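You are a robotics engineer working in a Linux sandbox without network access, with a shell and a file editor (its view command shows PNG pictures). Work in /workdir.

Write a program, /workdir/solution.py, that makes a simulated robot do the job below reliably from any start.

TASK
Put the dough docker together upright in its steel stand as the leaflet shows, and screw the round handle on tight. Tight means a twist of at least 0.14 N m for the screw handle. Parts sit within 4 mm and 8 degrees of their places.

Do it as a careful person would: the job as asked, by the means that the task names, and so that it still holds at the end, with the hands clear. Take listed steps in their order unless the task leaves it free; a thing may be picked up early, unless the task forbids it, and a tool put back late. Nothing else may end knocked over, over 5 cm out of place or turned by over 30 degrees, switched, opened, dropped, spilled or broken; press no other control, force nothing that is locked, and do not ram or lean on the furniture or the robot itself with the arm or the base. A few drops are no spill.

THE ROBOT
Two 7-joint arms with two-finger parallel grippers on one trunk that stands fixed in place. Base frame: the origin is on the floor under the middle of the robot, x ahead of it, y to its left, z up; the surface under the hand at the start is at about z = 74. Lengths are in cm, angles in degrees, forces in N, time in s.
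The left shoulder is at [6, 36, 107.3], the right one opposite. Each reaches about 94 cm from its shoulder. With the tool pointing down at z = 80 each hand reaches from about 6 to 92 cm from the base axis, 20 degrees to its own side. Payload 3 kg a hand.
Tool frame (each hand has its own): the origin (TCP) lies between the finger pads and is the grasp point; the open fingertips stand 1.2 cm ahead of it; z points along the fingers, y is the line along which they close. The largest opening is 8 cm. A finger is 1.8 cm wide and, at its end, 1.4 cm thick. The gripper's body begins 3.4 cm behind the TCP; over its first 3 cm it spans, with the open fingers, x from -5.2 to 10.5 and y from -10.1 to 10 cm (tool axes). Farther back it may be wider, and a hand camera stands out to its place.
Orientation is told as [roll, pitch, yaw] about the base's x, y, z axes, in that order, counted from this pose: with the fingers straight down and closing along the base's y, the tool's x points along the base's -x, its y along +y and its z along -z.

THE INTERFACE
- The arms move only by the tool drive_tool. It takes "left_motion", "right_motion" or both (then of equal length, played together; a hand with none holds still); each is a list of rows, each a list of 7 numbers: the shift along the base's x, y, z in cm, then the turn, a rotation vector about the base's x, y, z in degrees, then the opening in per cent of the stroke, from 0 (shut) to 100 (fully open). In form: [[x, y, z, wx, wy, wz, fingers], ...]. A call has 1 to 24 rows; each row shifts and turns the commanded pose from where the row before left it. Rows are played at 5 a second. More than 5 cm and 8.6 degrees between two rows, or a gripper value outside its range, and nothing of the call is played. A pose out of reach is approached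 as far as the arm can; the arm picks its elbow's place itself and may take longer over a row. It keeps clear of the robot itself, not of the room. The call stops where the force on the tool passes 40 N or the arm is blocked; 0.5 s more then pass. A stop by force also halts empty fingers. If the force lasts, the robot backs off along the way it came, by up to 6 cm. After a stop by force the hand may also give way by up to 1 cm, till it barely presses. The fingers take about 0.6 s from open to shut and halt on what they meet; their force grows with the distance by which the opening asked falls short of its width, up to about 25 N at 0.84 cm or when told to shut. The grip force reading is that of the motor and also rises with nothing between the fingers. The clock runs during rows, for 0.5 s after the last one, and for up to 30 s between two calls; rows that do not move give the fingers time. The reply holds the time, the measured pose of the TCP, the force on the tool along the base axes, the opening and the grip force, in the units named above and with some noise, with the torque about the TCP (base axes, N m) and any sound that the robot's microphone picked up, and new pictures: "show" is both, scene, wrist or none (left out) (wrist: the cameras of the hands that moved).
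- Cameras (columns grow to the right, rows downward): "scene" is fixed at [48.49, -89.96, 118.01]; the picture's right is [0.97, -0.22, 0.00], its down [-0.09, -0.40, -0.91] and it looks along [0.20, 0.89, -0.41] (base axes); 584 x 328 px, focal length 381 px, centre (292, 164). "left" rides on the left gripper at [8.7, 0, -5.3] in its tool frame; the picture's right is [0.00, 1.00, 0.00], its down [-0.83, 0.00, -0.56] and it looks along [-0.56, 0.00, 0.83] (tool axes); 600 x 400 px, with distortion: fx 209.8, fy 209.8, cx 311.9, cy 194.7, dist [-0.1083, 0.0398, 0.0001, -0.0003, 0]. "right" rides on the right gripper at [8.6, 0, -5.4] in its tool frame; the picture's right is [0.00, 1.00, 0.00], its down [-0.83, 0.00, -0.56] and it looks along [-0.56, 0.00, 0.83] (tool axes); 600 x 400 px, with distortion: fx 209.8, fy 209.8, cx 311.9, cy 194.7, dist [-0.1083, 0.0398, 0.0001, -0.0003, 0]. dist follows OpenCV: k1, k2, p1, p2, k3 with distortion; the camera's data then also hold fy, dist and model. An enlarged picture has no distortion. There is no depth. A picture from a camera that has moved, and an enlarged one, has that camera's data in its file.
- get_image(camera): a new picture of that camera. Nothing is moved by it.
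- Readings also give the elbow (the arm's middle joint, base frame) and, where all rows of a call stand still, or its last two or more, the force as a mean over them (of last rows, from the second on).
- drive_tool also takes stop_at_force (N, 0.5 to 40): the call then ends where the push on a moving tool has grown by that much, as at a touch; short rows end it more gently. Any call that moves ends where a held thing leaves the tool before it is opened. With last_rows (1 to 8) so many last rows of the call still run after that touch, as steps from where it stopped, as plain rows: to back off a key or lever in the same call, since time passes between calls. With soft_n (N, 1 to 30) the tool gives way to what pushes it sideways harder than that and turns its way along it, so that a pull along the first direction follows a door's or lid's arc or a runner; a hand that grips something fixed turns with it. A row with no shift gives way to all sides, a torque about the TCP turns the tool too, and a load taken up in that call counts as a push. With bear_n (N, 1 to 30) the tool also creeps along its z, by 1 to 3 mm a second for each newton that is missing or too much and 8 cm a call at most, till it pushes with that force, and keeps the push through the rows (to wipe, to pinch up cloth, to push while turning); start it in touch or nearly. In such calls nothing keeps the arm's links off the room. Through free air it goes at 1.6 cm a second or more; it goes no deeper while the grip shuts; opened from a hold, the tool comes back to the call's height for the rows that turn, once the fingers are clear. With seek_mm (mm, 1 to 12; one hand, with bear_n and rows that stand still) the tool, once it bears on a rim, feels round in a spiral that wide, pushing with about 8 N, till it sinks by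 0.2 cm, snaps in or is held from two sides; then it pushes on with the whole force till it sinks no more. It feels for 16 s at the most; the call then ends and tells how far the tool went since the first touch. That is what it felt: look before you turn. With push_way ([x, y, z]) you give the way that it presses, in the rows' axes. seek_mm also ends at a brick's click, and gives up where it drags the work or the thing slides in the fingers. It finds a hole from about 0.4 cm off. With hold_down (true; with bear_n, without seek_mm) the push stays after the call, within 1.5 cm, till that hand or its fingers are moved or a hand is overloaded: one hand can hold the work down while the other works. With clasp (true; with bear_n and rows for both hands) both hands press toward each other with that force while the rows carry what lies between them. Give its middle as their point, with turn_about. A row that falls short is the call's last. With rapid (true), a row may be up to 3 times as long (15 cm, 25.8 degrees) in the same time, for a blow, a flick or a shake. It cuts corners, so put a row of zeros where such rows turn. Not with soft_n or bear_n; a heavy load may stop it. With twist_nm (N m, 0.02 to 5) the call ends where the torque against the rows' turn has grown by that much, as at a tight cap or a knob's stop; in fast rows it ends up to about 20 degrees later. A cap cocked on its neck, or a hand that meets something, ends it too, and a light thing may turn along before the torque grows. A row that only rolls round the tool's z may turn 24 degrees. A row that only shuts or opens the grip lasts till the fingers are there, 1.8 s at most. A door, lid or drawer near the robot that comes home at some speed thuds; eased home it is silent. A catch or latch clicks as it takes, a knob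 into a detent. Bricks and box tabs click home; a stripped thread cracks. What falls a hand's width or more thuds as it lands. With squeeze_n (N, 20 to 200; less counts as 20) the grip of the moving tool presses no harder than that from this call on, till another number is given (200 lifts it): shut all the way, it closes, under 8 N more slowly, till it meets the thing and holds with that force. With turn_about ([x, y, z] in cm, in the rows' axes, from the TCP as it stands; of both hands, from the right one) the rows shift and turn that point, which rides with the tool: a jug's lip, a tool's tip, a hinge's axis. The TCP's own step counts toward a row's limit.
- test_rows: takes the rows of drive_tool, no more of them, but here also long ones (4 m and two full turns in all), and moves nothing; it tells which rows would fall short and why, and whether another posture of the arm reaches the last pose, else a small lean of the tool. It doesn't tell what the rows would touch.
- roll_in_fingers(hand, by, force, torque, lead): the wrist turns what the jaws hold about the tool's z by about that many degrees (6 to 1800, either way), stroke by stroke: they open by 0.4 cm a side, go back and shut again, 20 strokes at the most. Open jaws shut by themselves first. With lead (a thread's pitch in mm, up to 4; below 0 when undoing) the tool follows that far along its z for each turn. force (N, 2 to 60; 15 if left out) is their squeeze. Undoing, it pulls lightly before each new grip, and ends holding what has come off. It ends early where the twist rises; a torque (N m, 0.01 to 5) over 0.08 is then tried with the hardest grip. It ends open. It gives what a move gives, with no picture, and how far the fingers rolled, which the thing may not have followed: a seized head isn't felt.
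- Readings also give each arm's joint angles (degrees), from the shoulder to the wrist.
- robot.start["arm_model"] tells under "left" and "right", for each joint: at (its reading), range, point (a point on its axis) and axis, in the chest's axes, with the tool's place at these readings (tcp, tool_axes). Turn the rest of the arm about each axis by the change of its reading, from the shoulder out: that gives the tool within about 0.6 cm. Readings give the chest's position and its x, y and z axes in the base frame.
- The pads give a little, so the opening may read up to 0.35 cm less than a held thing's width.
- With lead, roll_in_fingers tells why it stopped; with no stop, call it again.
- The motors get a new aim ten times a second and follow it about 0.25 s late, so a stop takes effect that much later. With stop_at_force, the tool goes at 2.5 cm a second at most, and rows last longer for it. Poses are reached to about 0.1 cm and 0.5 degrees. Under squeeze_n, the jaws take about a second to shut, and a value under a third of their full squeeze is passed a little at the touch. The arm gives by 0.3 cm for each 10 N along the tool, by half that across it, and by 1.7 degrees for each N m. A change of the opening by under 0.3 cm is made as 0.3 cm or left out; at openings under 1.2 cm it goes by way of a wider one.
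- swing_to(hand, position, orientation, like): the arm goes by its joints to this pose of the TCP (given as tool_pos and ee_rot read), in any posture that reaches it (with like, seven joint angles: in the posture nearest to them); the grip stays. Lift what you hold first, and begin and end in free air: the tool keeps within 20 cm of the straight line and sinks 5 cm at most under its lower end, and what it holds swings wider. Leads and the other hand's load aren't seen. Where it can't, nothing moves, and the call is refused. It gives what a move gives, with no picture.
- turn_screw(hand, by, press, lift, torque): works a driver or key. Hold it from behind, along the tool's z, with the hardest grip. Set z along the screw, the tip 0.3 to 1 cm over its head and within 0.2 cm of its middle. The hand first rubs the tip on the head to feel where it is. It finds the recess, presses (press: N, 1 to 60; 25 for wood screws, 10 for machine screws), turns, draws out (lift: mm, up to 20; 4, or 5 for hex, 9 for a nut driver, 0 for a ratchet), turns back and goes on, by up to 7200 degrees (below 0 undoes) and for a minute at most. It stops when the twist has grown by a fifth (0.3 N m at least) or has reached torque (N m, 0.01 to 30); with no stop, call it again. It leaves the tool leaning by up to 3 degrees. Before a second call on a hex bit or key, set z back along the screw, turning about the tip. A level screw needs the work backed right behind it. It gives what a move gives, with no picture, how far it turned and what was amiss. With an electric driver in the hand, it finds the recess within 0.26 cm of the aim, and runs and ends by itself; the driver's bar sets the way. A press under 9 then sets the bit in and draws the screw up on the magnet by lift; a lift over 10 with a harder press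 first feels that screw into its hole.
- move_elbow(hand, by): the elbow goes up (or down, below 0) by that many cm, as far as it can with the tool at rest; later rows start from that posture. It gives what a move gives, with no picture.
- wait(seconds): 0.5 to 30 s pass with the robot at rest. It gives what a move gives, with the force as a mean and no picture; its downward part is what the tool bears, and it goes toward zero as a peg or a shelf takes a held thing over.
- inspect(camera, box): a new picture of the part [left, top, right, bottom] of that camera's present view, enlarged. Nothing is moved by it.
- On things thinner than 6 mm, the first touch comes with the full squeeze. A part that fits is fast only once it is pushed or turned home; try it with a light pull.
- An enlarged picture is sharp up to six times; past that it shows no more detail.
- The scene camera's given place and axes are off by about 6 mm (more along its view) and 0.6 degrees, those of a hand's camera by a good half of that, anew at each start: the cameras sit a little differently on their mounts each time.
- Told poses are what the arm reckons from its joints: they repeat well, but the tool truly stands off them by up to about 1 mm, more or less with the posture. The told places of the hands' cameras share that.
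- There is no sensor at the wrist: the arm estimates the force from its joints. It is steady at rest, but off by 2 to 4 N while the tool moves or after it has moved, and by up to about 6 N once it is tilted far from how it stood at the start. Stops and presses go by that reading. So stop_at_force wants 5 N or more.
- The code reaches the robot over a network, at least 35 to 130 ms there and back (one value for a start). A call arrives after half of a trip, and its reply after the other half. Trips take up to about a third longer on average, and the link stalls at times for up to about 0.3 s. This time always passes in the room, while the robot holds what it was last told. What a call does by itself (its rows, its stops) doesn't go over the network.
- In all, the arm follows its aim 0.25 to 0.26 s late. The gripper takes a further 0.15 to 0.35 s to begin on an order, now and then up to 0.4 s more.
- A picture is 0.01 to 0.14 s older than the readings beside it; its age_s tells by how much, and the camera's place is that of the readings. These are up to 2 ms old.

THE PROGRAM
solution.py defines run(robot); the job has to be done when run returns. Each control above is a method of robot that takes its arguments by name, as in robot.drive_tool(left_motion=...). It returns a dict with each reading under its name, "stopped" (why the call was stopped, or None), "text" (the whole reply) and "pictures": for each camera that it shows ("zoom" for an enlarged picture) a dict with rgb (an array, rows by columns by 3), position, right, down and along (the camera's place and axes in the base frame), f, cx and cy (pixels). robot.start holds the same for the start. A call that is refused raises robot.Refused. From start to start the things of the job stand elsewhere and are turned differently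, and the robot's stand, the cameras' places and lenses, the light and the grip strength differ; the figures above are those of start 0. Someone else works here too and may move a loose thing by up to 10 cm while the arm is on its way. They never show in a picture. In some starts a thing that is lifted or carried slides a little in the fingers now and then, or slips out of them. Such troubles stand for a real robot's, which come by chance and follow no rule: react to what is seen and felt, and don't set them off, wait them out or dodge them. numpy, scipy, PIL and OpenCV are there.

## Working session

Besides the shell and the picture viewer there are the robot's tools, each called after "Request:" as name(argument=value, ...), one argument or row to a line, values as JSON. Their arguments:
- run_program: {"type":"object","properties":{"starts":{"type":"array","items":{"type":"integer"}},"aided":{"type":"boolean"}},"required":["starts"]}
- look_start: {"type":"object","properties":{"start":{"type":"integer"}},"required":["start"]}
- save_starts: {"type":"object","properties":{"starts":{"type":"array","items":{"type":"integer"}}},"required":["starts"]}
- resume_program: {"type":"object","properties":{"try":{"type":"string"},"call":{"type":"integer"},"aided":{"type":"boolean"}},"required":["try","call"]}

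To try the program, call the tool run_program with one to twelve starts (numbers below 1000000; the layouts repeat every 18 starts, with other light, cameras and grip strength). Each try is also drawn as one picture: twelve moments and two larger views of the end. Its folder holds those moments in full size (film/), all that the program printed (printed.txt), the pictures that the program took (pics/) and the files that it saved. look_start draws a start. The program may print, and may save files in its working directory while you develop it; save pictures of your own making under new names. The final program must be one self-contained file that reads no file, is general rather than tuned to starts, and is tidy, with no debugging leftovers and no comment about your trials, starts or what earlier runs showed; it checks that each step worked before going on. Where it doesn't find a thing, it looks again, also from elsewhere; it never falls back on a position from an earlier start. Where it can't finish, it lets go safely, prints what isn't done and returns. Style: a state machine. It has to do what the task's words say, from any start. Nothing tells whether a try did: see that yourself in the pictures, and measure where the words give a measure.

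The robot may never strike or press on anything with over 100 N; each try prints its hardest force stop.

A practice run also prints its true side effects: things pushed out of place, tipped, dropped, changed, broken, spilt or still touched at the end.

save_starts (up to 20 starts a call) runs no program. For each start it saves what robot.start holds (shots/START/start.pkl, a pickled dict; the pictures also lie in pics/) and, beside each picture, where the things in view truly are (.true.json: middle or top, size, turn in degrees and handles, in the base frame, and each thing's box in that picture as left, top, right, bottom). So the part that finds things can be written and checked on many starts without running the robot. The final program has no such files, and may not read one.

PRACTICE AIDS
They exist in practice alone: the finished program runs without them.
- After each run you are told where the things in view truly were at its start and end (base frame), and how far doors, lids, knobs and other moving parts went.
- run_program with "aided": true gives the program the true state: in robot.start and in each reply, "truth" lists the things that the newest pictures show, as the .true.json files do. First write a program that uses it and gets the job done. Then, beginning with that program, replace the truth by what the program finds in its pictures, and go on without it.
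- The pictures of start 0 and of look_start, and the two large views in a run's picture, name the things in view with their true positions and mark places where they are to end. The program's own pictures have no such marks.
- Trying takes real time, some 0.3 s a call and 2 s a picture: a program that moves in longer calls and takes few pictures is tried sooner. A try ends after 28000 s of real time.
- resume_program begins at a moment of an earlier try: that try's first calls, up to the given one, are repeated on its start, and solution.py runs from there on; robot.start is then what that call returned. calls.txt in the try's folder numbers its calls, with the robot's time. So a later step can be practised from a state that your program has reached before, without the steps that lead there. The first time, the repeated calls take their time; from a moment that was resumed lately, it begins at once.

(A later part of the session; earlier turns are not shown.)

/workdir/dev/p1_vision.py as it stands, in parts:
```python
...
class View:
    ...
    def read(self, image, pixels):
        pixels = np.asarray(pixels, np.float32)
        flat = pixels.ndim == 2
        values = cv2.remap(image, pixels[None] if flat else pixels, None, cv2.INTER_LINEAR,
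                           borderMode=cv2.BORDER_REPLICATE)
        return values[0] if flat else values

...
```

Request:
run_program(
  starts=[54,55,56,57,58,59,60,61,62,63,64,65],
  aided=true,
)

```text
start 54: the program ran to its end; ended at 943 s after 583 calls; force stops 0; side effects: none; picture: runs/021_start54/film.png
truly, at the start (base frame, cm): docker axle middle [76.4, -27.0, 85.0], turned -92.0 degrees; guide wheel middle [57.4, -31.9, 75.6], turned 12.0 degrees; pin wheel middle [78.4, 15.0, 75.9], turned 12.0 degrees; spacer middle [77.9, -31.2, 75.7], turned 56.0 degrees; pin wheel middle [53.1, 22.6, 74.7], turned 158.0 degrees; spacer middle [77.2, -39.8, 75.7], turned 6.0 degrees; pin wheel middle [68.9, 12.9, 75.9], turned 16.0 degrees; spacer middle [80.9, -24.3, 75.7], turned 114.0 degrees; pin wheel middle [68.5, 22.2, 75.9], turned 51.0 degrees; guide wheel middle [48.5, -40.6, 74.5], turned -44.0 degrees; screw handle middle [63.0, -16.6, 75.2], turned -116.0 degrees; docker stand middle [69.5, -8.5, 76.6], turned -90.0 degrees; axle board middle [69.2, -32.2, 76.1], turned -92.0 degrees; pin wheel board middle [68.5, 15.5, 75.0], turned -90.0 degrees; docker leaflet middle [95.6, -8.2, 87.3], turned -89.0 degrees
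truly, at the end (base frame, cm): docker axle middle [69.5, -8.5, 84.8], turned -90.0 degrees; guide wheel middle [69.5, -8.5, 83.1], turned 6.0 degrees; pin wheel middle [69.5, -8.5, 86.7], turned -90.0 degrees; spacer middle [69.5, -8.6, 87.9], turned 141.0 degrees; pin wheel middle [69.5, -8.5, 91.4], turned 92.0 degrees; spacer middle [69.5, -8.5, 90.2], turned 81.0 degrees; pin wheel middle [69.5, -8.6, 84.3], turned 121.0 degrees; spacer middle [69.5, -8.5, 85.5], turned 112.0 degrees; pin wheel middle [69.5, -8.5, 89.0], turned 151.0 degrees; guide wheel middle [69.5, -8.5, 92.6], turned -7.0 degrees; screw handle middle [69.5, -8.5, 96.8], turned -170.0 degrees; axle board middle [69.2, -32.2, 76.1], turned -92.0 degrees; sprinkles middle [48.5, 69.5, 77.3], turned 0.0 degrees; pin wheel board middle [68.5, 15.5, 75.0], turned -90.0 degrees
Step 1: the axle is in place.
Setback: the guide wheel slipped out of the fingers.
Step 2: the guide wheel is in place.
Step 3: the pin wheel is in place.
Step 4: the spacer is in place.
Setback: the pin wheel slipped out of the fingers.
Step 5: the pin wheel is in place.
Step 6: the spacer is in place.
Step 7: the pin wheel is in place.
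Step 8: the spacer is in place.
Setback: the pin wheel slipped out of the fingers.
Step 9: the pin wheel is in place.
Step 10: the guide wheel is in place.
Setback: the handle is not where it was.
Setback: the handle slipped out of the fingers.
Step 11: the handle is in place.
Done: the docker is together and its handle is tight.

start 55: the program ran to its end; ended at 725 s after 438 calls; force stops 0; side effects: none; picture: runs/021_start55/film.png
truly, at the start (base frame, cm): docker axle middle [70.5, -22.0, 85.0], turned -90.0 degrees; guide wheel middle [53.4, -24.1, 75.7], turned 81.0 degrees; pin wheel middle [58.8, 10.9, 75.9], turned -139.0 degrees; spacer middle [61.2, -16.8, 75.2], turned -36.0 degrees; pin wheel middle [48.3, 26.1, 74.7], turned 23.0 degrees; spacer middle [61.7, -38.2, 75.1], turned -164.0 degrees; pin wheel middle [68.3, 10.7, 75.9], turned 136.0 degrees; spacer middle [77.9, -33.9, 74.5], turned 56.0 degrees; pin wheel middle [64.1, 23.8, 75.9], turned 146.0 degrees; guide wheel middle [55.1, -36.3, 75.7], turned 104.0 degrees; screw handle middle [64.8, -29.5, 76.4], turned -74.0 degrees; pin wheel board middle [62.7, 19.8, 75.0], turned -90.0 degrees; axle board middle [63.5, -27.5, 76.1], turned -90.0 degrees; docker stand middle [64.5, -3.5, 76.6], turned -90.0 degrees
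truly, at the end (base frame, cm): docker axle middle [64.5, -3.5, 84.8], turned -90.0 degrees; guide wheel middle [64.4, -3.5, 83.1], turned 96.0 degrees; pin wheel middle [64.4, -3.4, 86.7], turned -179.0 degrees; spacer middle [64.4, -3.5, 85.5], turned 76.0 degrees; pin wheel middle [64.4, -3.5, 91.4], turned -31.0 degrees; spacer middle [64.4, -3.5, 90.2], turned 30.0 degrees; pin wheel middle [64.4, -3.5, 84.3], turned 121.0 degrees; spacer middle [64.4, -3.5, 87.9], turned 89.0 degrees; pin wheel middle [64.4, -3.5, 89.0], turned 120.0 degrees; guide wheel middle [64.4, -3.5, 92.6], turned 117.0 degrees; screw handle middle [64.5, -3.5, 96.8], turned 75.0 degrees; axle board middle [63.5, -27.5, 76.1], turned -90.0 degrees; pin wheel board middle [62.7, 19.8, 75.0], turned -90.0 degrees
Step 1: the axle is in place.
Step 2: the guide wheel is in place.
Step 3: the pin wheel is in place.
Step 4: the spacer is in place.
Step 5: the pin wheel is in place.
Step 6: the spacer is in place.
Step 7: the pin wheel is in place.
Step 8: the spacer is in place.
Step 9: the pin wheel is in place.
Step 10: the guide wheel is in place.
Step 11: the handle is in place.
Done: the docker is together and its handle is tight.

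start 56: the program ran to its end; ended at 777 s after 461 calls; force stops 0; side effects: none; picture: runs/021_start56/film.png
truly, at the start (base frame, cm): docker axle middle [70.4, -16.5, 85.0], turned -89.0 degrees; guide wheel middle [56.7, -11.9, 75.6], turned 81.0 degrees; pin wheel middle [61.4, 17.1, 75.9], turned 155.0 degrees; spacer middle [50.3, -17.8, 75.0], turned 74.0 degrees; pin wheel middle [55.0, 35.0, 75.7], turned -117.0 degrees; spacer middle [63.6, -24.1, 75.7], turned 166.0 degrees; pin wheel middle [72.4, 22.1, 75.9], turned -49.0 degrees; spacer middle [74.0, -13.1, 75.7], turned 5.0 degrees; pin wheel middle [70.5, 30.9, 75.9], turned 10.0 degrees; guide wheel middle [51.8, -27.7, 75.7], turned 26.0 degrees; screw handle middle [72.3, -21.4, 76.4], turned 119.0 degrees; pin wheel board middle [62.9, 25.2, 75.0], turned -84.0 degrees; docker stand middle [64.5, 1.5, 76.6], turned -90.0 degrees; axle board middle [63.5, -22.1, 76.1], turned -89.0 degrees; docker leaflet middle [90.6, -0.6, 87.3], turned -89.0 degrees
truly, at the end (base frame, cm): docker axle middle [64.5, 1.5, 84.8], turned -91.0 degrees; guide wheel middle [64.5, 1.5, 83.1], turned 18.0 degrees; pin wheel middle [64.5, 1.5, 84.3], turned 119.0 degrees; spacer middle [64.5, 1.5, 87.9], turned -52.0 degrees; pin wheel middle [64.5, 1.5, 91.4], turned 119.0 degrees; spacer middle [64.5, 1.5, 90.2], turned 115.0 degrees; pin wheel middle [64.5, 1.6, 86.7], turned -91.0 degrees; spacer middle [64.5, 1.5, 85.5], turned -13.0 degrees; pin wheel middle [64.5, 1.5, 89.0], turned -31.0 degrees; guide wheel middle [64.5, 1.5, 92.6], turned 22.0 degrees; screw handle middle [64.5, 1.5, 96.8], turned 136.0 degrees; pin wheel board middle [62.9, 25.2, 75.0], turned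 -84.0 degrees; axle board middle [63.5, -22.1, 76.1], turned -89.0 degrees
Step 1: the axle is in place.
Step 2: the guide wheel is in place.
Step 3: the pin wheel is in place.
Step 4: the spacer is in place.
Step 5: the pin wheel is in place.
Step 6: the spacer is in place.
Step 7: the pin wheel is in place.
Step 8: the spacer is in place.
Step 9: the pin wheel is in place.
Setback: the guide wheel is not where it was.
Step 10: the guide wheel is in place.
Step 11: the handle is in place.
Done: the docker is together and its handle is tight.

start 57: the program ran to its end; ended at 686 s after 389 calls; force stops 0; side effects: none; picture: runs/021_start57/film.png
truly, at the start (base frame, cm): docker axle middle [75.9, -28.3, 85.0], turned -92.0 degrees; guide wheel middle [79.3, -42.0, 75.7], turned 152.0 degrees; pin wheel middle [65.0, 10.2, 75.9], turned -43.0 degrees; spacer middle [64.4, -34.2, 75.7], turned -101.0 degrees; pin wheel middle [64.8, 30.7, 74.7], turned -124.0 degrees; spacer middle [80.0, -25.6, 75.7], turned 25.0 degrees; pin wheel middle [79.1, 11.5, 75.4], turned -161.0 degrees; spacer middle [71.3, -38.7, 75.7], turned -56.0 degrees; pin wheel middle [71.3, 21.7, 75.9], turned -89.0 degrees; guide wheel middle [59.5, -39.8, 75.7], turned -165.0 degrees; screw handle middle [71.1, -33.2, 76.4], turned 111.0 degrees; pin wheel board middle [67.4, 17.1, 75.0], turned -89.0 degrees; docker stand middle [69.5, -8.5, 76.6], turned -90.0 degrees; axle board middle [68.8, -33.6, 76.1], turned -92.0 degrees
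truly, at the end (base frame, cm): docker axle middle [69.5, -8.5, 84.8], turned -90.0 degrees; guide wheel middle [69.4, -8.5, 92.6], turned -180.0 degrees; pin wheel middle [69.5, -8.4, 84.3], turned -28.0 degrees; spacer middle [69.5, -8.5, 87.9], turned -92.0 degrees; pin wheel middle [69.4, -8.4, 91.4], turned -60.0 degrees; spacer middle [69.5, -8.4, 85.5], turned 36.0 degrees; pin wheel middle [69.5, -8.4, 86.7], turned 90.0 degrees; spacer middle [69.4, -8.4, 90.2], turned -51.0 degrees; pin wheel middle [69.4, -8.4, 89.0], turned 2.0 degrees; guide wheel middle [69.5, -8.4, 83.1], turned -160.0 degrees; screw handle middle [69.5, -8.5, 96.8], turned 97.0 degrees; axle board middle [68.8, -33.6, 76.1], turned -92.0 degrees; pin wheel board middle [67.4, 17.1, 75.0], turned -89.0 degrees; sprinkles middle [48.5, 69.5, 77.3], turned 0.0 degrees
Step 1: the axle is in place.
Step 2: the guide wheel is in place.
Step 3: the pin wheel is in place.
Step 4: the spacer is in place.
Step 5: the pin wheel is in place.
Step 6: the spacer is in place.
Step 7: the pin wheel is in place.
The handle is in the way of the spacer and is taken first.
Step 8: the spacer is in place.
Step 9: the pin wheel is in place.
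Step 10: the guide wheel is in place.
Step 11: the handle is in place.
Done: the docker is together and its handle is tight.

start 58: the program ran to its end; ended at 745 s after 430 calls; force stops 0; side effects: none; picture: runs/021_start58/film.png
truly, at the start (base frame, cm): docker axle middle [70.5, -22.0, 85.0], turned -90.0 degrees; guide wheel middle [66.5, -37.2, 75.7], turned -178.0 degrees; pin wheel middle [57.5, 16.1, 75.9], turned -81.0 degrees; spacer middle [65.4, -21.0, 75.7], turned 59.0 degrees; pin wheel middle [48.3, 27.0, 74.7], turned 89.0 degrees; spacer middle [58.5, -22.8, 75.7], turned 105.0 degrees; pin wheel middle [74.0, 16.4, 75.9], turned 159.0 degrees; spacer middle [74.0, -35.5, 75.7], turned -21.0 degrees; pin wheel middle [63.1, 30.4, 75.9], turned -37.0 degrees; guide wheel middle [45.5, -31.7, 74.5], turned 164.0 degrees; screw handle middle [59.8, -33.3, 76.4], turned 36.0 degrees; axle board middle [63.5, -27.5, 76.1], turned -90.0 degrees; docker stand middle [64.5, -3.5, 76.6], turned -90.0 degrees; pin wheel board middle [62.6, 22.0, 75.0], turned -81.0 degrees; docker leaflet middle [90.0, 1.8, 87.3], turned -88.0 degrees
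truly, at the end (base frame, cm): docker axle middle [64.5, -3.5, 84.8], turned -90.0 degrees; guide wheel middle [64.5, -3.5, 83.1], turned -149.0 degrees; pin wheel middle [64.5, -3.5, 84.3], turned -119.0 degrees; spacer middle [64.5, -3.5, 85.5], turned 77.0 degrees; pin wheel middle [64.6, -3.5, 91.4], turned 91.0 degrees; spacer middle [64.5, -3.5, 87.9], turned 111.0 degrees; pin wheel middle [64.5, -3.5, 86.7], turned 121.0 degrees; spacer middle [64.5, -3.5, 90.2], turned 9.0 degrees; pin wheel middle [64.5, -3.5, 89.0], turned -119.0 degrees; guide wheel middle [64.6, -3.5, 92.6], turned 154.0 degrees; screw handle middle [64.5, -3.5, 96.8], turned -135.0 degrees; axle board middle [63.5, -27.5, 76.1], turned -90.0 degrees; pin wheel board middle [62.6, 22.0, 75.0], turned -81.0 degrees
Step 1: the axle is in place.
Step 2: the guide wheel is in place.
Step 3: the pin wheel is in place.
Setback: the spacer slipped out of the fingers.
Step 4: the spacer is in place.
Step 5: the pin wheel is in place.
Step 6: the spacer is in place.
Step 7: the pin wheel is in place.
Step 8: the spacer is in place.
Step 9: the pin wheel is in place.
Step 10: the guide wheel is in place.
Step 11: the handle is in place.
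Done: the docker is together and its handle is tight.

start 59: the program ran to its end; ended at 641 s after 364 calls; force stops 0; side effects: none; picture: runs/021_start59/film.png
truly, at the start (base frame, cm): docker axle middle [70.5, -27.0, 85.0], turned -90.0 degrees; guide wheel middle [51.4, -24.8, 75.5], turned -121.0 degrees; pin wheel middle [56.7, 5.7, 75.9], turned 8.0 degrees; spacer middle [63.0, -38.7, 75.7], turned -70.0 degrees; pin wheel middle [47.7, 18.2, 74.7], turned 66.0 degrees; spacer middle [67.4, -42.0, 75.7], turned 51.0 degrees; pin wheel middle [73.0, 10.0, 75.9], turned -180.0 degrees; spacer middle [74.7, -37.3, 75.7], turned -151.0 degrees; pin wheel middle [66.8, 23.0, 75.9], turned -54.0 degrees; guide wheel middle [52.6, -34.7, 75.7], turned 115.0 degrees; screw handle middle [54.9, -49.7, 75.2], turned -131.0 degrees; axle board middle [63.5, -32.5, 76.1], turned -90.0 degrees; pin wheel board middle [63.5, 15.5, 75.0], turned -90.0 degrees; docker stand middle [64.5, -8.5, 76.6], turned -90.0 degrees
truly, at the end (base frame, cm): docker axle middle [64.5, -8.5, 84.8], turned -90.0 degrees; guide wheel middle [64.6, -8.4, 83.1], turned -148.0 degrees; pin wheel middle [64.5, -8.5, 84.3], turned -28.0 degrees; spacer middle [64.5, -8.5, 85.5], turned -55.0 degrees; pin wheel middle [64.6, -8.5, 91.4], turned 32.0 degrees; spacer middle [64.5, -8.5, 90.2], turned 81.0 degrees; pin wheel middle [64.5, -8.5, 86.7], turned 152.0 degrees; spacer middle [64.5, -8.5, 87.9], turned -138.0 degrees; pin wheel middle [64.6, -8.5, 89.0], turned -58.0 degrees; guide wheel middle [64.5, -8.5, 92.6], turned 142.0 degrees; screw handle middle [64.5, -8.5, 96.8], turned -19.0 degrees; axle board middle [63.5, -32.5, 76.1], turned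 -90.0 degrees; pin wheel board middle [63.5, 15.5, 75.0], turned -90.0 degrees; sprinkles middle [43.5, 69.5, 77.3], turned 0.0 degrees; docker stand middle [64.5, -8.5, 76.6], turned -90.0 degrees
Step 1: the axle is in place.
Step 2: the guide wheel is in place.
Step 3: the pin wheel is in place.
Step 4: the spacer is in place.
Step 5: the pin wheel is in place.
Step 6: the spacer is in place.
Step 7: the pin wheel is in place.
Step 8: the spacer is in place.
Step 9: the pin wheel is in place.
Step 10: the guide wheel is in place.
Step 11: the handle is in place.
Done: the docker is together and its handle is tight.

start 60: the program ran to its end; ended at 788 s after 441 calls; force stops 0; side effects: none; picture: runs/021_start60/film.png
truly, at the start (base frame, cm): docker axle middle [75.0, -22.4, 85.0], turned -88.0 degrees; guide wheel middle [56.9, -23.0, 75.7], turned -13.0 degrees; pin wheel middle [66.4, 13.3, 75.9], turned 100.0 degrees; spacer middle [64.3, -26.0, 75.7], turned 150.0 degrees; pin wheel middle [63.8, 33.0, 75.0], turned -51.0 degrees; spacer middle [81.0, -21.1, 74.5], turned 81.0 degrees; pin wheel middle [76.8, 16.8, 75.9], turned 176.0 degrees; spacer middle [80.6, -25.3, 74.5], turned 29.0 degrees; pin wheel middle [78.0, 29.0, 75.9], turned -47.0 degrees; guide wheel middle [61.3, -36.2, 75.7], turned -139.0 degrees; screw handle middle [76.2, -36.7, 76.4], turned 116.0 degrees; pin wheel board middle [69.1, 21.6, 75.0], turned -85.0 degrees; docker stand middle [69.5, -3.5, 76.6], turned -90.0 degrees; axle board middle [68.1, -28.1, 76.1], turned -88.0 degrees
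truly, at the end (base frame, cm): docker axle middle [69.5, -3.5, 84.8], turned -91.0 degrees; guide wheel middle [69.5, -3.4, 83.1], turned -78.0 degrees; pin wheel middle [69.5, -3.4, 84.3], turned 57.0 degrees; spacer middle [69.6, -3.5, 87.9], turned -179.0 degrees; pin wheel middle [69.5, -3.4, 91.4], turned 150.0 degrees; spacer middle [69.5, -3.5, 85.5], turned 40.0 degrees; pin wheel middle [69.6, -3.5, 86.7], turned 150.0 degrees; spacer middle [69.5, -3.5, 90.2], turned 61.0 degrees; pin wheel middle [69.5, -3.4, 89.0], turned -89.0 degrees; guide wheel middle [69.5, -3.4, 92.6], turned -75.0 degrees; screw handle middle [69.5, -3.5, 96.8], turned -81.0 degrees; axle board middle [68.1, -28.1, 76.1], turned -88.0 degrees; pin wheel board middle [69.1, 21.6, 75.0], turned -85.0 degrees
Step 1: the axle is in place.
Step 2: the guide wheel is in place.
Step 3: the pin wheel is in place.
Step 4: the spacer is in place.
Step 5: the pin wheel is in place.
Step 6: the spacer is in place.
Step 7: the pin wheel is in place.
Step 8: the spacer is in place.
Setback: the pin wheel slipped out of the fingers.
Step 9: the pin wheel is in place.
Step 10: the guide wheel is in place.
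Step 11: the handle is in place.
Done: the docker is together and its handle is tight.

start 61: the program ran to its end; ended at 725 s after 404 calls; force stops 0; side effects: none; picture: runs/021_start61/film.png
truly, at the start (base frame, cm): docker axle middle [75.5, -22.0, 85.0], turned -90.0 degrees; guide wheel middle [80.1, -37.7, 75.5], turned 84.0 degrees; pin wheel middle [60.6, 13.0, 75.9], turned -94.0 degrees; spacer middle [61.1, -26.8, 75.7], turned -106.0 degrees; pin wheel middle [58.8, 31.7, 75.4], turned -86.0 degrees; spacer middle [55.9, -29.0, 75.0], turned 159.0 degrees; pin wheel middle [77.9, 9.3, 75.4], turned -34.0 degrees; spacer middle [79.6, -20.8, 75.7], turned 176.0 degrees; pin wheel middle [74.2, 27.4, 75.9], turned -19.0 degrees; guide wheel middle [61.8, -34.4, 75.7], turned 8.0 degrees; screw handle middle [67.6, -29.2, 76.4], turned -70.0 degrees; pin wheel board middle [68.5, 20.5, 75.0], turned -90.0 degrees
truly, at the end (base frame, cm): docker axle middle [69.5, -3.5, 84.8], turned -92.0 degrees; guide wheel middle [69.5, -3.5, 92.6], turned 115.0 degrees; pin wheel middle [69.5, -3.5, 86.7], turned -121.0 degrees; spacer middle [69.5, -3.5, 87.9], turned -82.0 degrees; pin wheel middle [69.5, -3.5, 91.4], turned 149.0 degrees; spacer middle [69.5, -3.5, 90.2], turned -175.0 degrees; pin wheel middle [69.5, -3.5, 84.3], turned -63.0 degrees; spacer middle [69.5, -3.5, 85.5], turned 146.0 degrees; pin wheel middle [69.5, -3.5, 89.0], turned -61.0 degrees; guide wheel middle [69.5, -3.5, 83.1], turned -25.0 degrees; screw handle middle [69.5, -3.5, 96.8], turned -30.0 degrees; axle board middle [68.5, -27.5, 76.1], turned -90.0 degrees; pin wheel board middle [68.5, 20.5, 75.0], turned -90.0 degrees
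Step 1: the axle is in place.
Step 2: the guide wheel is in place.
Step 3: the pin wheel is in place.
Step 4: the spacer is in place.
Step 5: the pin wheel is in place.
Step 6: the spacer is in place.
Step 7: the pin wheel is in place.
Step 8: the spacer is in place.
Step 9: the pin wheel is in place.
Step 10: the guide wheel is in place.
Step 11: the handle is in place.
Done: the docker is together and its handle is tight.

start 62: the program ran to its end; ended at 731 s after 588 calls; force stops 0; side effects: docker handle on the floor; picture: runs/021_start62/film.png
truly, at the start (base frame, cm): docker axle middle [70.5, -27.0, 85.0], turned -90.0 degrees; guide wheel middle [60.4, -23.1, 75.7], turned 174.0 degrees; pin wheel middle [56.9, 9.3, 75.9], turned -85.0 degrees; spacer middle [66.0, -42.1, 75.7], turned 28.0 degrees; pin wheel middle [54.8, 23.9, 75.9], turned -76.0 degrees; spacer middle [66.0, -31.4, 75.7], turned -90.0 degrees; pin wheel middle [70.4, 10.5, 75.9], turned 135.0 degrees; spacer middle [52.4, -31.8, 75.7], turned 53.0 degrees; pin wheel middle [67.9, 26.2, 75.5], turned 179.0 degrees; guide wheel middle [51.4, -39.0, 75.5], turned 45.0 degrees; screw handle middle [58.9, -33.6, 76.4], turned -152.0 degrees; axle board middle [63.5, -32.5, 76.1], turned -90.0 degrees; pin wheel board middle [62.4, 14.8, 75.0], turned -85.0 degrees; docker stand middle [64.5, -8.5, 76.6], turned -90.0 degrees; docker leaflet middle [91.3, -6.1, 87.3], turned -90.0 degrees
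truly, at the end (base frame, cm): docker axle middle [64.5, -8.5, 84.8], turned -90.0 degrees; guide wheel middle [64.6, -8.6, 83.1], turned -174.0 degrees; pin wheel middle [64.6, -8.5, 84.3], turned -118.0 degrees; spacer middle [64.6, -8.5, 90.2], turned 69.0 degrees; pin wheel middle [64.6, -8.5, 89.0], turned -30.0 degrees; spacer middle [64.6, -8.5, 85.5], turned -114.0 degrees; pin wheel middle [64.6, -8.5, 86.7], turned 121.0 degrees; spacer middle [64.6, -8.5, 87.9], turned 88.0 degrees; pin wheel middle [64.6, -8.5, 91.4], turned 30.0 degrees; guide wheel middle [64.6, -8.5, 92.6], turned 19.0 degrees; axle board middle [63.5, -32.5, 76.1], turned -90.0 degrees; pin wheel board middle [62.4, 14.8, 75.0], turned -85.0 degrees; sprinkles middle [43.5, 69.5, 77.3], turned 0.0 degrees; docker stand middle [64.5, -8.5, 76.6], turned -90.0 degrees
Step 1: the axle is in place.
Step 2: the guide wheel is in place.
Step 3: the pin wheel is in place.
Setback: the spacer slipped out of the fingers.
Step 4: the spacer is in place.
Step 5: the pin wheel is in place.
Step 6: the spacer is in place.
Step 7: the pin wheel is in place.
Step 8: the spacer is in place.
Step 9: the pin wheel is in place.
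Step 10: the guide wheel is in place.
Setback: the handle slipped out of the fingers.
Setback: not in sight: handle.
Setback: no handle is in sight and within reach.
Setback: no handle is in sight and within reach.
Setback: no handle is in sight and within reach.
Setback: no handle is in sight and within reach.
Setback: no handle is in sight and within reach.
Setback: no handle is in sight and within reach.
Setback: no handle is in sight and within reach.
Setback: no handle is in sight and within reach.
Not done: handle.

start 63: the program ran to its end; ended at 902 s after 499 calls; force stops 0; side effects: none; picture: runs/021_start63/film.png
truly, at the start (base frame, cm): docker axle middle [75.1, -22.6, 85.0], turned -91.0 degrees; guide wheel middle [57.6, -24.7, 75.7], turned -110.0 degrees; pin wheel middle [60.2, 14.4, 75.9], turned -67.0 degrees; spacer middle [64.0, -28.0, 75.7], turned -24.0 degrees; pin wheel middle [63.8, 28.1, 75.9], turned -69.0 degrees; spacer middle [70.7, -35.7, 75.7], turned -108.0 degrees; pin wheel middle [72.3, 10.3, 75.1], turned -100.0 degrees; spacer middle [75.4, -16.9, 74.5], turned -148.0 degrees; pin wheel middle [79.8, 31.7, 75.1], turned -89.0 degrees; guide wheel middle [61.0, -36.3, 75.7], turned 149.0 degrees; screw handle middle [78.1, -31.3, 76.4], turned -107.0 degrees; pin wheel board middle [69.1, 21.5, 75.0], turned -81.0 degrees; axle board middle [68.0, -28.0, 76.1], turned -91.0 degrees; docker stand middle [69.5, -3.5, 76.6], turned -90.0 degrees; docker leaflet middle [95.0, -1.8, 87.3], turned -92.0 degrees
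truly, at the end (base frame, cm): docker axle middle [69.5, -3.4, 84.8], turned -91.0 degrees; guide wheel middle [69.5, -3.5, 83.1], turned -143.0 degrees; pin wheel middle [69.4, -3.4, 86.7], turned -90.0 degrees; spacer middle [69.4, -3.4, 87.9], turned -54.0 degrees; pin wheel middle [69.4, -3.4, 89.0], turned -121.0 degrees; spacer middle [69.4, -3.4, 90.2], turned -87.0 degrees; pin wheel middle [69.5, -3.5, 84.3], turned -128.0 degrees; spacer middle [69.5, -3.4, 85.5], turned 130.0 degrees; pin wheel middle [69.4, -3.4, 91.4], turned 179.0 degrees; guide wheel middle [69.5, -3.4, 92.6], turned -151.0 degrees; screw handle middle [69.5, -3.4, 96.8], turned 140.0 degrees; axle board middle [68.0, -28.0, 76.1], turned -91.0 degrees; pin wheel board middle [69.1, 21.5, 75.0], turned -81.0 degrees
Step 1: the axle is in place.
Step 2: the guide wheel is in place.
Step 3: the pin wheel is in place.
Step 4: the spacer is in place.
Step 5: the pin wheel is in place.
Step 6: the spacer is in place.
Step 7: the pin wheel is in place.
Step 8: the spacer is in place.
Step 9: the pin wheel is in place.
Step 10: the guide wheel is in place.
Setback: the handle is not where it was.
Step 11: the handle is in place.
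Done: the docker is together and its handle is tight.

start 64: the program ran to its end; ended at 1011 s after 730 calls; force stops 0; side effects: docker handle on the floor; picture: runs/021_start64/film.png
truly, at the start (base frame, cm): docker axle middle [70.5, -27.0, 85.0], turned -90.0 degrees; guide wheel middle [54.6, -22.8, 75.7], turned -108.0 degrees; pin wheel middle [58.3, 6.3, 75.9], turned 11.0 degrees; spacer middle [55.5, -30.2, 75.7], turned -121.0 degrees; pin wheel middle [55.0, 27.0, 75.1], turned -32.0 degrees; spacer middle [75.8, -39.4, 75.1], turned -145.0 degrees; pin wheel middle [69.0, 7.2, 75.9], turned 154.0 degrees; spacer middle [74.9, -32.6, 75.7], turned 10.0 degrees; pin wheel middle [68.5, 22.6, 75.9], turned -128.0 degrees; guide wheel middle [43.0, -40.2, 74.5], turned 147.0 degrees; screw handle middle [63.1, -40.7, 76.4], turned 53.0 degrees; axle board middle [63.5, -32.5, 76.1], turned -90.0 degrees; pin wheel board middle [63.5, 15.5, 75.0], turned -90.0 degrees; docker stand middle [64.5, -8.5, 76.6], turned -90.0 degrees
truly, at the end (base frame, cm): docker axle middle [64.5, -8.5, 84.8], turned -90.0 degrees; guide wheel middle [64.5, -8.5, 83.1], turned -126.0 degrees; pin wheel middle [64.5, -8.5, 84.3], turned -28.0 degrees; spacer middle [64.5, -8.5, 85.5], turned -139.0 degrees; pin wheel middle [64.5, -8.5, 91.4], turned -180.0 degrees; spacer middle [64.5, -8.5, 90.2], turned -48.0 degrees; pin wheel middle [64.5, -8.5, 86.7], turned 151.0 degrees; spacer middle [64.5, -8.5, 87.9], turned 35.0 degrees; pin wheel middle [64.5, -8.5, 89.0], turned -119.0 degrees; guide wheel middle [64.5, -8.5, 92.6], turned -168.0 degrees; axle board middle [63.5, -32.5, 76.1], turned -90.0 degrees; pin wheel board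 middle [63.5, 15.5, 75.0], turned -90.0 degrees; sprinkles middle [43.5, 69.5, 77.3], turned 0.0 degrees; docker stand middle [64.5, -8.5, 76.6], turned -90.0 degrees
Step 1: the axle is in place.
Step 2: the guide wheel is in place.
Step 3: the pin wheel is in place.
Step 4: the spacer is in place.
Step 5: the pin wheel is in place.
Step 6: the spacer is in place.
Step 7: the pin wheel is in place.
Setback: the spacer caught 0.0 cm down its way.
Setback: the spacer caught 0.1 cm down its way.
Setback: the spacer caught 0.0 cm down its way.
Step 8: the spacer is in place.
Step 9: the pin wheel is in place.
Step 10: the guide wheel is in place.
Setback: the handle slipped out of the fingers.
Setback: not in sight: handle.
Setback: no handle is in sight and within reach.
Setback: no handle is in sight and within reach.
Setback: no handle is in sight and within reach.
Setback: no handle is in sight and within reach.
Setback: no handle is in sight and within reach.
Setback: no handle is in sight and within reach.
Setback: no handle is in sight and within reach.
Setback: no handle is in sight and within reach.
Not done: handle.

start 65: the program ran to its end; ended at 636 s after 370 calls; force stops 0; side effects: none; picture: runs/021_start65/film.png
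truly, at the start (base frame, cm): docker axle middle [75.5, -22.0, 85.0], turned -90.0 degrees; guide wheel middle [78.2, -34.7, 75.7], turned -43.0 degrees; pin wheel middle [71.2, 30.1, 75.9], turned 141.0 degrees; spacer middle [83.3, -20.9, 74.5], turned -115.0 degrees; pin wheel middle [51.2, 19.4, 74.7], turned 156.0 degrees; spacer middle [75.2, -27.1, 75.7], turned 13.0 degrees; pin wheel middle [71.3, 10.0, 75.5], turned 39.0 degrees; spacer middle [70.6, -18.1, 75.7], turned 16.0 degrees; pin wheel middle [80.3, 28.8, 75.5], turned 9.0 degrees; guide wheel middle [56.6, -34.8, 75.6], turned 17.0 degrees; screw handle middle [70.1, -46.3, 75.2], turned -87.0 degrees; pin wheel board middle [69.4, 20.9, 75.0], turned -85.0 degrees; axle board middle [68.5, -27.5, 76.1], turned -90.0 degrees; docker stand middle [69.5, -3.5, 76.6], turned -90.0 degrees
truly, at the end (base frame, cm): docker axle middle [69.5, -3.5, 84.8], turned -90.0 degrees; guide wheel middle [69.5, -3.4, 83.1], turned -5.0 degrees; pin wheel middle [69.5, -3.4, 89.0], turned 121.0 degrees; spacer middle [69.6, -3.4, 87.9], turned -77.0 degrees; pin wheel middle [69.5, -3.4, 86.7], turned 121.0 degrees; spacer middle [69.5, -3.5, 90.2], turned -17.0 degrees; pin wheel middle [69.5, -3.5, 84.3], turned 92.0 degrees; spacer middle [69.5, -3.5, 85.5], turned 35.0 degrees; pin wheel middle [69.5, -3.4, 91.4], turned -59.0 degrees; guide wheel middle [69.5, -3.4, 92.6], turned -41.0 degrees; screw handle middle [69.5, -3.5, 96.8], turned -19.0 degrees; axle board middle [68.5, -27.5, 76.1], turned -90.0 degrees; pin wheel board middle [69.4, 20.9, 75.0], turned -85.0 degrees
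Step 1: the axle is in place.
Step 2: the guide wheel is in place.
Step 3: the pin wheel is in place.
Step 4: the spacer is in place.
Step 5: the pin wheel is in place.
Step 6: the spacer is in place.
Step 7: the pin wheel is in place.
Step 8: the spacer is in place.
Step 9: the pin wheel is in place.
Step 10: the guide wheel is in place.
Step 11: the handle is in place.
Done: the docker is together and its handle is tight.
```

```bash
cd /workdir; python3 dev/slips.py 021; for r in 021_start62 021_start64 021_start54; do echo == $r; grep -n "plan handle" runs/$r/log.txt | head -1; awk '/plan handle/{f=1} f' runs/$r/log.txt | grep -v "move_elbow\|swing_to\|views\|fixtures" | cut -c1-250 | head -22; done
```

```text
021_start54 117 pick 2 dt 3.2 gap 5.02 [ 57.5 -31.8  76.7] -> [ 65.4 -26.7  91.3] [('guide wheel', (61.3, -29.5, 75.7), 0)] stand [[69.5, -8.5, 76.6]]
021_start54 220 pick 6 dt 3.8 gap 5.27 [78.4 15.  76.9] -> [75.4 -6.  99.1] [('pin wheel', (71.9, 1.8, 74.7), 0)] stand [[69.5, -8.5, 76.6]]
021_start54 350 pick 11 dt 10.7 gap 5.27 [53.2 22.6 75.7] -> [ 58.4 -14.1  99.3] [('pin wheel', (57.3, -17.4, 74.7), 0)] stand [[69.5, -8.5, 76.6]]
021_start54 482 pick 15 dt 1.3 gap 2.32 [53.3 -3.3 75.6] -> [53.4 -3.3 79.8] [('vanilla', (48.5, 76.5, 78.2), 0), ('caddy', (60.5, 76.5, 75.7), 0)] stand [[69.5, -8.5, 76.6]]
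021_start58 160 pick 4 dt 3.5 gap 1.99 [ 65.5 -21.1  76.7] -> [ 68.6 -13.7  95. ] [('spacer', (66.3, -17.7, 75.7), 0)] stand [[64.5, -3.5, 76.6]]
021_start60 262 pick 9 dt 5.6 gap 5.23 [63.7 33.  76.1] -> [69.6  8.7 95.9] [('pin wheel', (66.8, 6.8, 74.7), 180)] stand [[69.5, -3.5, 76.6]]
021_start62 161 pick 4 dt 1.3 gap 2.1 [ 66.  -31.5  76.7] -> [ 66.  -31.4  81.1] [] stand [[64.5, -8.5, 76.6]]
021_start62 347 pick 12 dt 6.5 gap 2.31 [ 58.8 -33.7  77.4] -> [ 70.  -45.2  86. ] [('screw handle', (89.9, -91.2, 1.2), 90)] stand [[64.5, -8.5, 76.6]]
021_start64 425 pick 12 dt 1.6 gap 2.27 [ 64.7 -41.9  76.8] -> [ 64.7 -41.8  81.3] [('screw handle', (9.4, -95.6, 1.2), 90)] stand [[64.5, -8.5, 76.6]]
== 021_start62
165:[338 t427]   plan handle right [ 58.89 -33.65  77.36   0.   -30.38 117.84] held [ 0.47 -0.    0.8 ] tau 60 gap 4.2 cost 5.8 without [] (7.2s)
[338 t427]   plan handle right [ 58.89 -33.65  77.36   0.   -30.38 117.84] held [ 0.47 -0.    0.8 ] tau 60 gap 4.2 cost 5.8 without [] (7.2s)
[338 t427] STATE pick 10
[341 t438]   fit#56 handle [81, 83, 340] [ 58.89 -33.64  76.44] axis [ 0.47 -0.88 -0.01] tilt 90.4 yaw 30.7 score 0.73 (0.1s)
[346 t446] STATE aim 10
[346 t446] STATE set_down 10
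[347 t450]     drive_tool right {} pos [70.02, -45.16, 85.95] [-0.3, 11.8, -22.7] F [0.7, 0.2, 0.8] T [-0.1, 0.25, -0.01] gap 0.0 | stopped in row 22 (right hand): the held thing left the tool; the commanded pose is now the measured one ['stopped in 
[347 t450] SETBACK the handle slipped out of the fingers
[347 t450] STATE recover 10
[349 t453]     drive_tool right {} pos [70.01, -45.16, 91.03] [-0.2, 11.7, -22.6] F [2.0, 0.2, 0.0] T [-0.09, 0.21, -0.13] gap 0.99 | None ['heard: thud']
[349 t453] STATE survey 10
[370 t474]   loose axle [ 51.6 -66.4]; axle [ 44.8 -66.4]; axle [ 67.6 -66. ]; axle [ 33.2 -65.2]
[370 t474] STATE measure 10
[370 t474] SETBACK not in sight: handle
[370 t474] STATE recover 10
[370 t474] STATE survey 10
[398 t505]   loose axle [ 34.  -66.4]; axle [ 67.6 -10.8]; axle [89.6 48.8]; axle [76.4 48.8]
[398 t505] STATE measure 10
[398 t505] STATE choose 10
[398 t505] SETBACK no handle is in sight and within reach
[398 t505] STATE recover 10
[398 t505] STATE survey 10
[417 t526]   loose axle [ 33.6 -65.2]; axle [ 51.6 -65.6]; axle [ 68.  -10.8]; axle [ 44.  -65.6]; handle [ 68.  -10.8]
== 021_start64
218:[415 t625]   plan handle right [ 64.79 -41.82  76.89  -0.   -20.6  143.92] held [-1.61  0.    1.12] tau 70 gap 4.2 cost 4.7 without [] (4.5s)
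[415 t625]   plan handle right [ 64.79 -41.82  76.89  -0.   -20.6  143.92] held [-1.61  0.    1.12] tau 70 gap 4.2 cost 4.7 without [] (4.5s)
[415 t625] STATE pick 10
[418 t634]   fit#65 handle [82, 85, 417] [ 63.22 -40.66  76.42] axis [ 0.81 -0.59 -0.01] tilt 90.3 yaw 62.3 score 0.71 (0.1s)
[425 t643]     drive_tool right {} pos [64.7, -41.79, 81.34] [-1.2, -20.6, 144.5] F [2.1, -1.0, -3.3] T [-0.08, 0.27, -0.24] gap 0.0 | stopped in row 5 (right hand): the held thing left the tool; the commanded pose is now the measured one ['stopped i
[425 t643] SETBACK the handle slipped out of the fingers
[425 t643] STATE recover 10
[427 t645] STATE survey 10
[428 t649]     drive_tool right {} pos [41.98, -36.05, 101.96] [0.0, 0.0, 0.0] F [0.5, 0.2, -1.3] T [-0.13, 0.12, 0.07] gap 8.01 | None ['heard: thud, thud, thud']
[448 t668]   loose axle [ 33.2 -65.2]; axle [ 51.6 -66. ]; axle [ 68.  -10.8]; pin wheel [ 93.6 -29.2]; handle [ 68.  -10.8]
[448 t668] STATE measure 10
[452 t673]   fit#66 handle [449, 451] [68.1  -9.76 76.13] axis [-0.94  0.34  0.06] tilt 86.7 yaw 168.3 score 0.10 (0.7s)
[452 t673]   fit#67 handle [449, 451] [68.3 -8.  75. ] axis [-0.95  0.29  0.07] tilt 86.0 yaw 164.1 score 0.13 (0.9s)
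[452 t673]   fit#68 handle [449, 451] [68.4  -7.69 74.82] axis [-0.96  0.29  0.03] tilt 88.5 yaw 171.6 score 0.16 (0.8s)
[456 t679]   fit#69 handle [453, 455] [ 67.66 -11.69  78.23] axis [ 0.48 -0.88  0.07] tilt 85.8 yaw -63.9 score 0.12 (0.9s)
[456 t679]   fit#70 handle [453, 455] [66.54 -9.89 77.89] axis [ 0.44 -0.89  0.12] tilt 83.1 yaw -82.6 score 0.14 (0.8s)
[456 t679]   fit#71 handle [453, 455] [66.5  -9.95 78.  ] axis [ 0.38 -0.91  0.16] tilt 81.0 yaw -110.0 score 0.16 (0.9s)
[456 t679]   fit#72 handle [453, 455] [66.42 -9.99 78.06] axis [ 0.36 -0.91  0.18] tilt 79.7 yaw -110.1 score 0.14 (0.1s)
[456 t679] SETBACK not in sight: handle
[456 t679] STATE recover 10
[457 t683] STATE survey 10
[483 t710]   loose axle [ 94.8 -28.8]; axle [ 67.6 -11.2]; axle [92.  48.8]; axle [77.2 48.8]; pin wheel [ 94.  -29.2]; handle [ 68.4 -10.8]
[483 t710] STATE measure 10
== 021_start54
199:[416 t504]   plan handle left [  61.26  -15.87   76.31  -15.26   10.48 -208.71] held [1.66 0.   1.43] tau 80 gap 3.2 cost 11.4 without [] (1.7s)
[416 t504]   plan handle left [  61.26  -15.87   76.31  -15.26   10.48 -208.71] held [1.66 0.   1.43] tau 80 gap 3.2 cost 11.4 without [] (1.7s)
[416 t504] STATE pick 10
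[421 t516]   fit#61 handle [77, 80, 420] [ 63.14 -16.2   75.26] axis [-0.9   0.44 -0.02] tilt 90.9 yaw -5.5 score 0.35 (0.1s)
[421 t516] SETBACK the handle is not where it was
[421 t516] STATE recover 10
[423 t519] STATE survey 10
[442 t541]   loose axle [ 62.4 -18.4]; axle [ 54.4 -65.6]; axle [ 31.6 -65.2]; axle [ 39.2 -65.6]; handle [ 62.4 -18.4]; handle [ 72.8 -11.2]
[442 t541] STATE measure 10
[446 t547]   fit#62 handle [443, 445] [ 62.34 -18.24  75.16] axis [-0.89  0.45 -0.02] tilt 90.9 yaw -104.7 score 0.77 (0.9s)
[446 t547]   fit#63 handle [443, 445] [ 62.4  -18.25  75.25] axis [-0.89  0.45 -0.02] tilt 91.0 yaw -107.2 score 0.68 (0.0s)
[446 t547] STATE choose 10
[446 t547]   plan handle left [  60.7   -17.4    75.71    0.     11.   -206.52] held [1.78 0.   0.82] tau 80 gap 4.2 cost 4.4 without [] (2.3s)
[446 t547] STATE pick 10
[451 t561]   fit#64 handle [443, 445, 450] [ 62.23 -18.3   75.23] axis [-0.9   0.44 -0.01] tilt 90.8 yaw -106.6 score 0.69 (0.1s)
[458 t568] STATE aim 10
[458 t568] STATE set_down 10
[461 t576]   inhand#65 handle [460] [ 1.84 -0.01  0.94] moved [ 0.01 -0.01  0.06] [-0.16 -0.8   0.13] scores [0.67 0.67 0.49 0.21] gap 2.3
[466 t581] STATE measure 10
[473 t591]   fit#66 handle [469, 472] [52.17 -1.79 75.07] axis [ 0.7  -0.71 -0.  ] tilt 90.1 yaw 49.2 score 0.73 (0.9s)
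[473 t591]   fit#67 handle [469, 472] [52.16 -1.74 75.21] axis [ 0.7  -0.71 -0.01] tilt 90.5 yaw 57.9 score 0.71 (0.0s)
[473 t591] STATE choose 10
[473 t591]   plan handle left [  53.49   -3.1    75.7     0.    -20.46 -225.58] held [-1.61  0.    1.12] tau 70 gap 4.2 cost 5.8 without [] (8.1s)
```

```bash
cd /workdir && cat > dev/slides.py <<'EOF'
import re,sys,glob
import numpy as np
tot={}
for run in sorted(sum((glob.glob(f'/workdir/runs/{a}*') for a in sys.argv[1:]),[])):
    out=[]; kind=None; held=None
    try: L=open(run+'/log.txt').read().split('\n')
    except Exception: continue
    ev=[]
    for l in L:
        m=re.search(r'plan (\w+)(?: wheel)? (left|right).*held \[(.*?)\]',l)
        if m: kind=m[1]
        if 'STATE pick' in l: ev.append([kind,'.'])
        m=re.search(r'inhand#\d+ (\w+).*moved \[(.*?)\] \[(.*?)\]',l)
        if m and ev:
            d=np.array(m[2].split(),float); r=np.array(m[3].split(),float); ev[-1][0]=m[1]
            if np.abs(d).max()>.17 or abs(r[1])>5: ev[-1][1]+=f'({d[0]:.2f},{d[2]:.2f},{r[1]:.0f})'
        m=re.search(r'SETBACK the (\w+).* slipped',l)
        if m and ev: ev[-1][0]=m[1]; ev[-1][1]+='SLIP'
    print(run[-11:],' '.join(k[0]+s.lstrip('.') for k,s in ev))
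    for k,s in ev: t=tot.setdefault(k,[0,0,0]); t[0]+=1; t[1]+='SLIP' in s; t[2]+='(' in s
print(tot)
EOF
python3 dev/slides.py 015 016 021
```

```text
016_start36 a g p s p s p p s p
016_start37 a g p s s p s p s p g hSLIP h h
016_start38 a(0.24,0.15,-1) g p s p s s p s p g h h(-0.21,0.00,-0) h
016_start39 a g p s p s p s p p g h h
016_start40 aSLIP a(0.23,0.15,-1) g p s p s p s p g h h h
016_start41 a g p s p p s pSLIP pSLIP
016_start42 a(0.12,0.19,-1) g p s s(0.04,0.25,0) p s pSLIP p s(0.04,0.36,-0) p g h h h hSLIP hSLIP h
016_start43 a(0.19,0.10,-1) g p s p s p(-0.13,0.22,0) s s p g h h(-0.03,0.22,4) h
016_start44 a(0.21,0.05,-1) g p s p s p s p g h h
016_start45 a g p s p s p s p g h h(-0.25,0.02,-4) h
016_start47 a(0.21,0.19,-1) g p s s s s s s s
016_start48 a(0.22,0.03,-1) g p h s p s(-0.04,0.45,10) s p s p gSLIP g h hSLIP h h h h h(-0.99,-0.15,-7) hSLIP h h
021_start54 a(0.18,0.11,-1) gSLIP g p s pSLIP p s p s pSLIP p g h h hSLIP h h
021_start55 a(0.23,0.10,-1) g p s s p s p s p g h h h
021_start56 a(0.24,0.13,-1) g p s p s s p s p g g h h h
021_start57 a(0.19,0.07,-1) g p s p s p h s p g h
021_start58 a g p sSLIP s p s p s p g h h h
021_start59 a g p s p s p s p g h h
021_start60 a g p s p s p s pSLIP p g h h h h
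021_start61 a g p s p s p s(-0.08,0.21,5) s p g h h h
021_start62 a g p sSLIP s p s p s p g hSLIP
021_start63 a(0.21,0.10,-1) g p s p s p s p g h h h h h h h(-0.21,0.01,1) h
021_start64 a(0.18,0.11,-1) g p s p s p s(-0.22,0.24,-0) s p g hSLIP
021_start65 a g p s p s p s p g h h
{'axle': [25, 1, 13], 'guide': [48, 2, 0], 'pin': [100, 6, 1], 'spacer': [86, 2, 5], 'handle': [73, 8, 5]}
```

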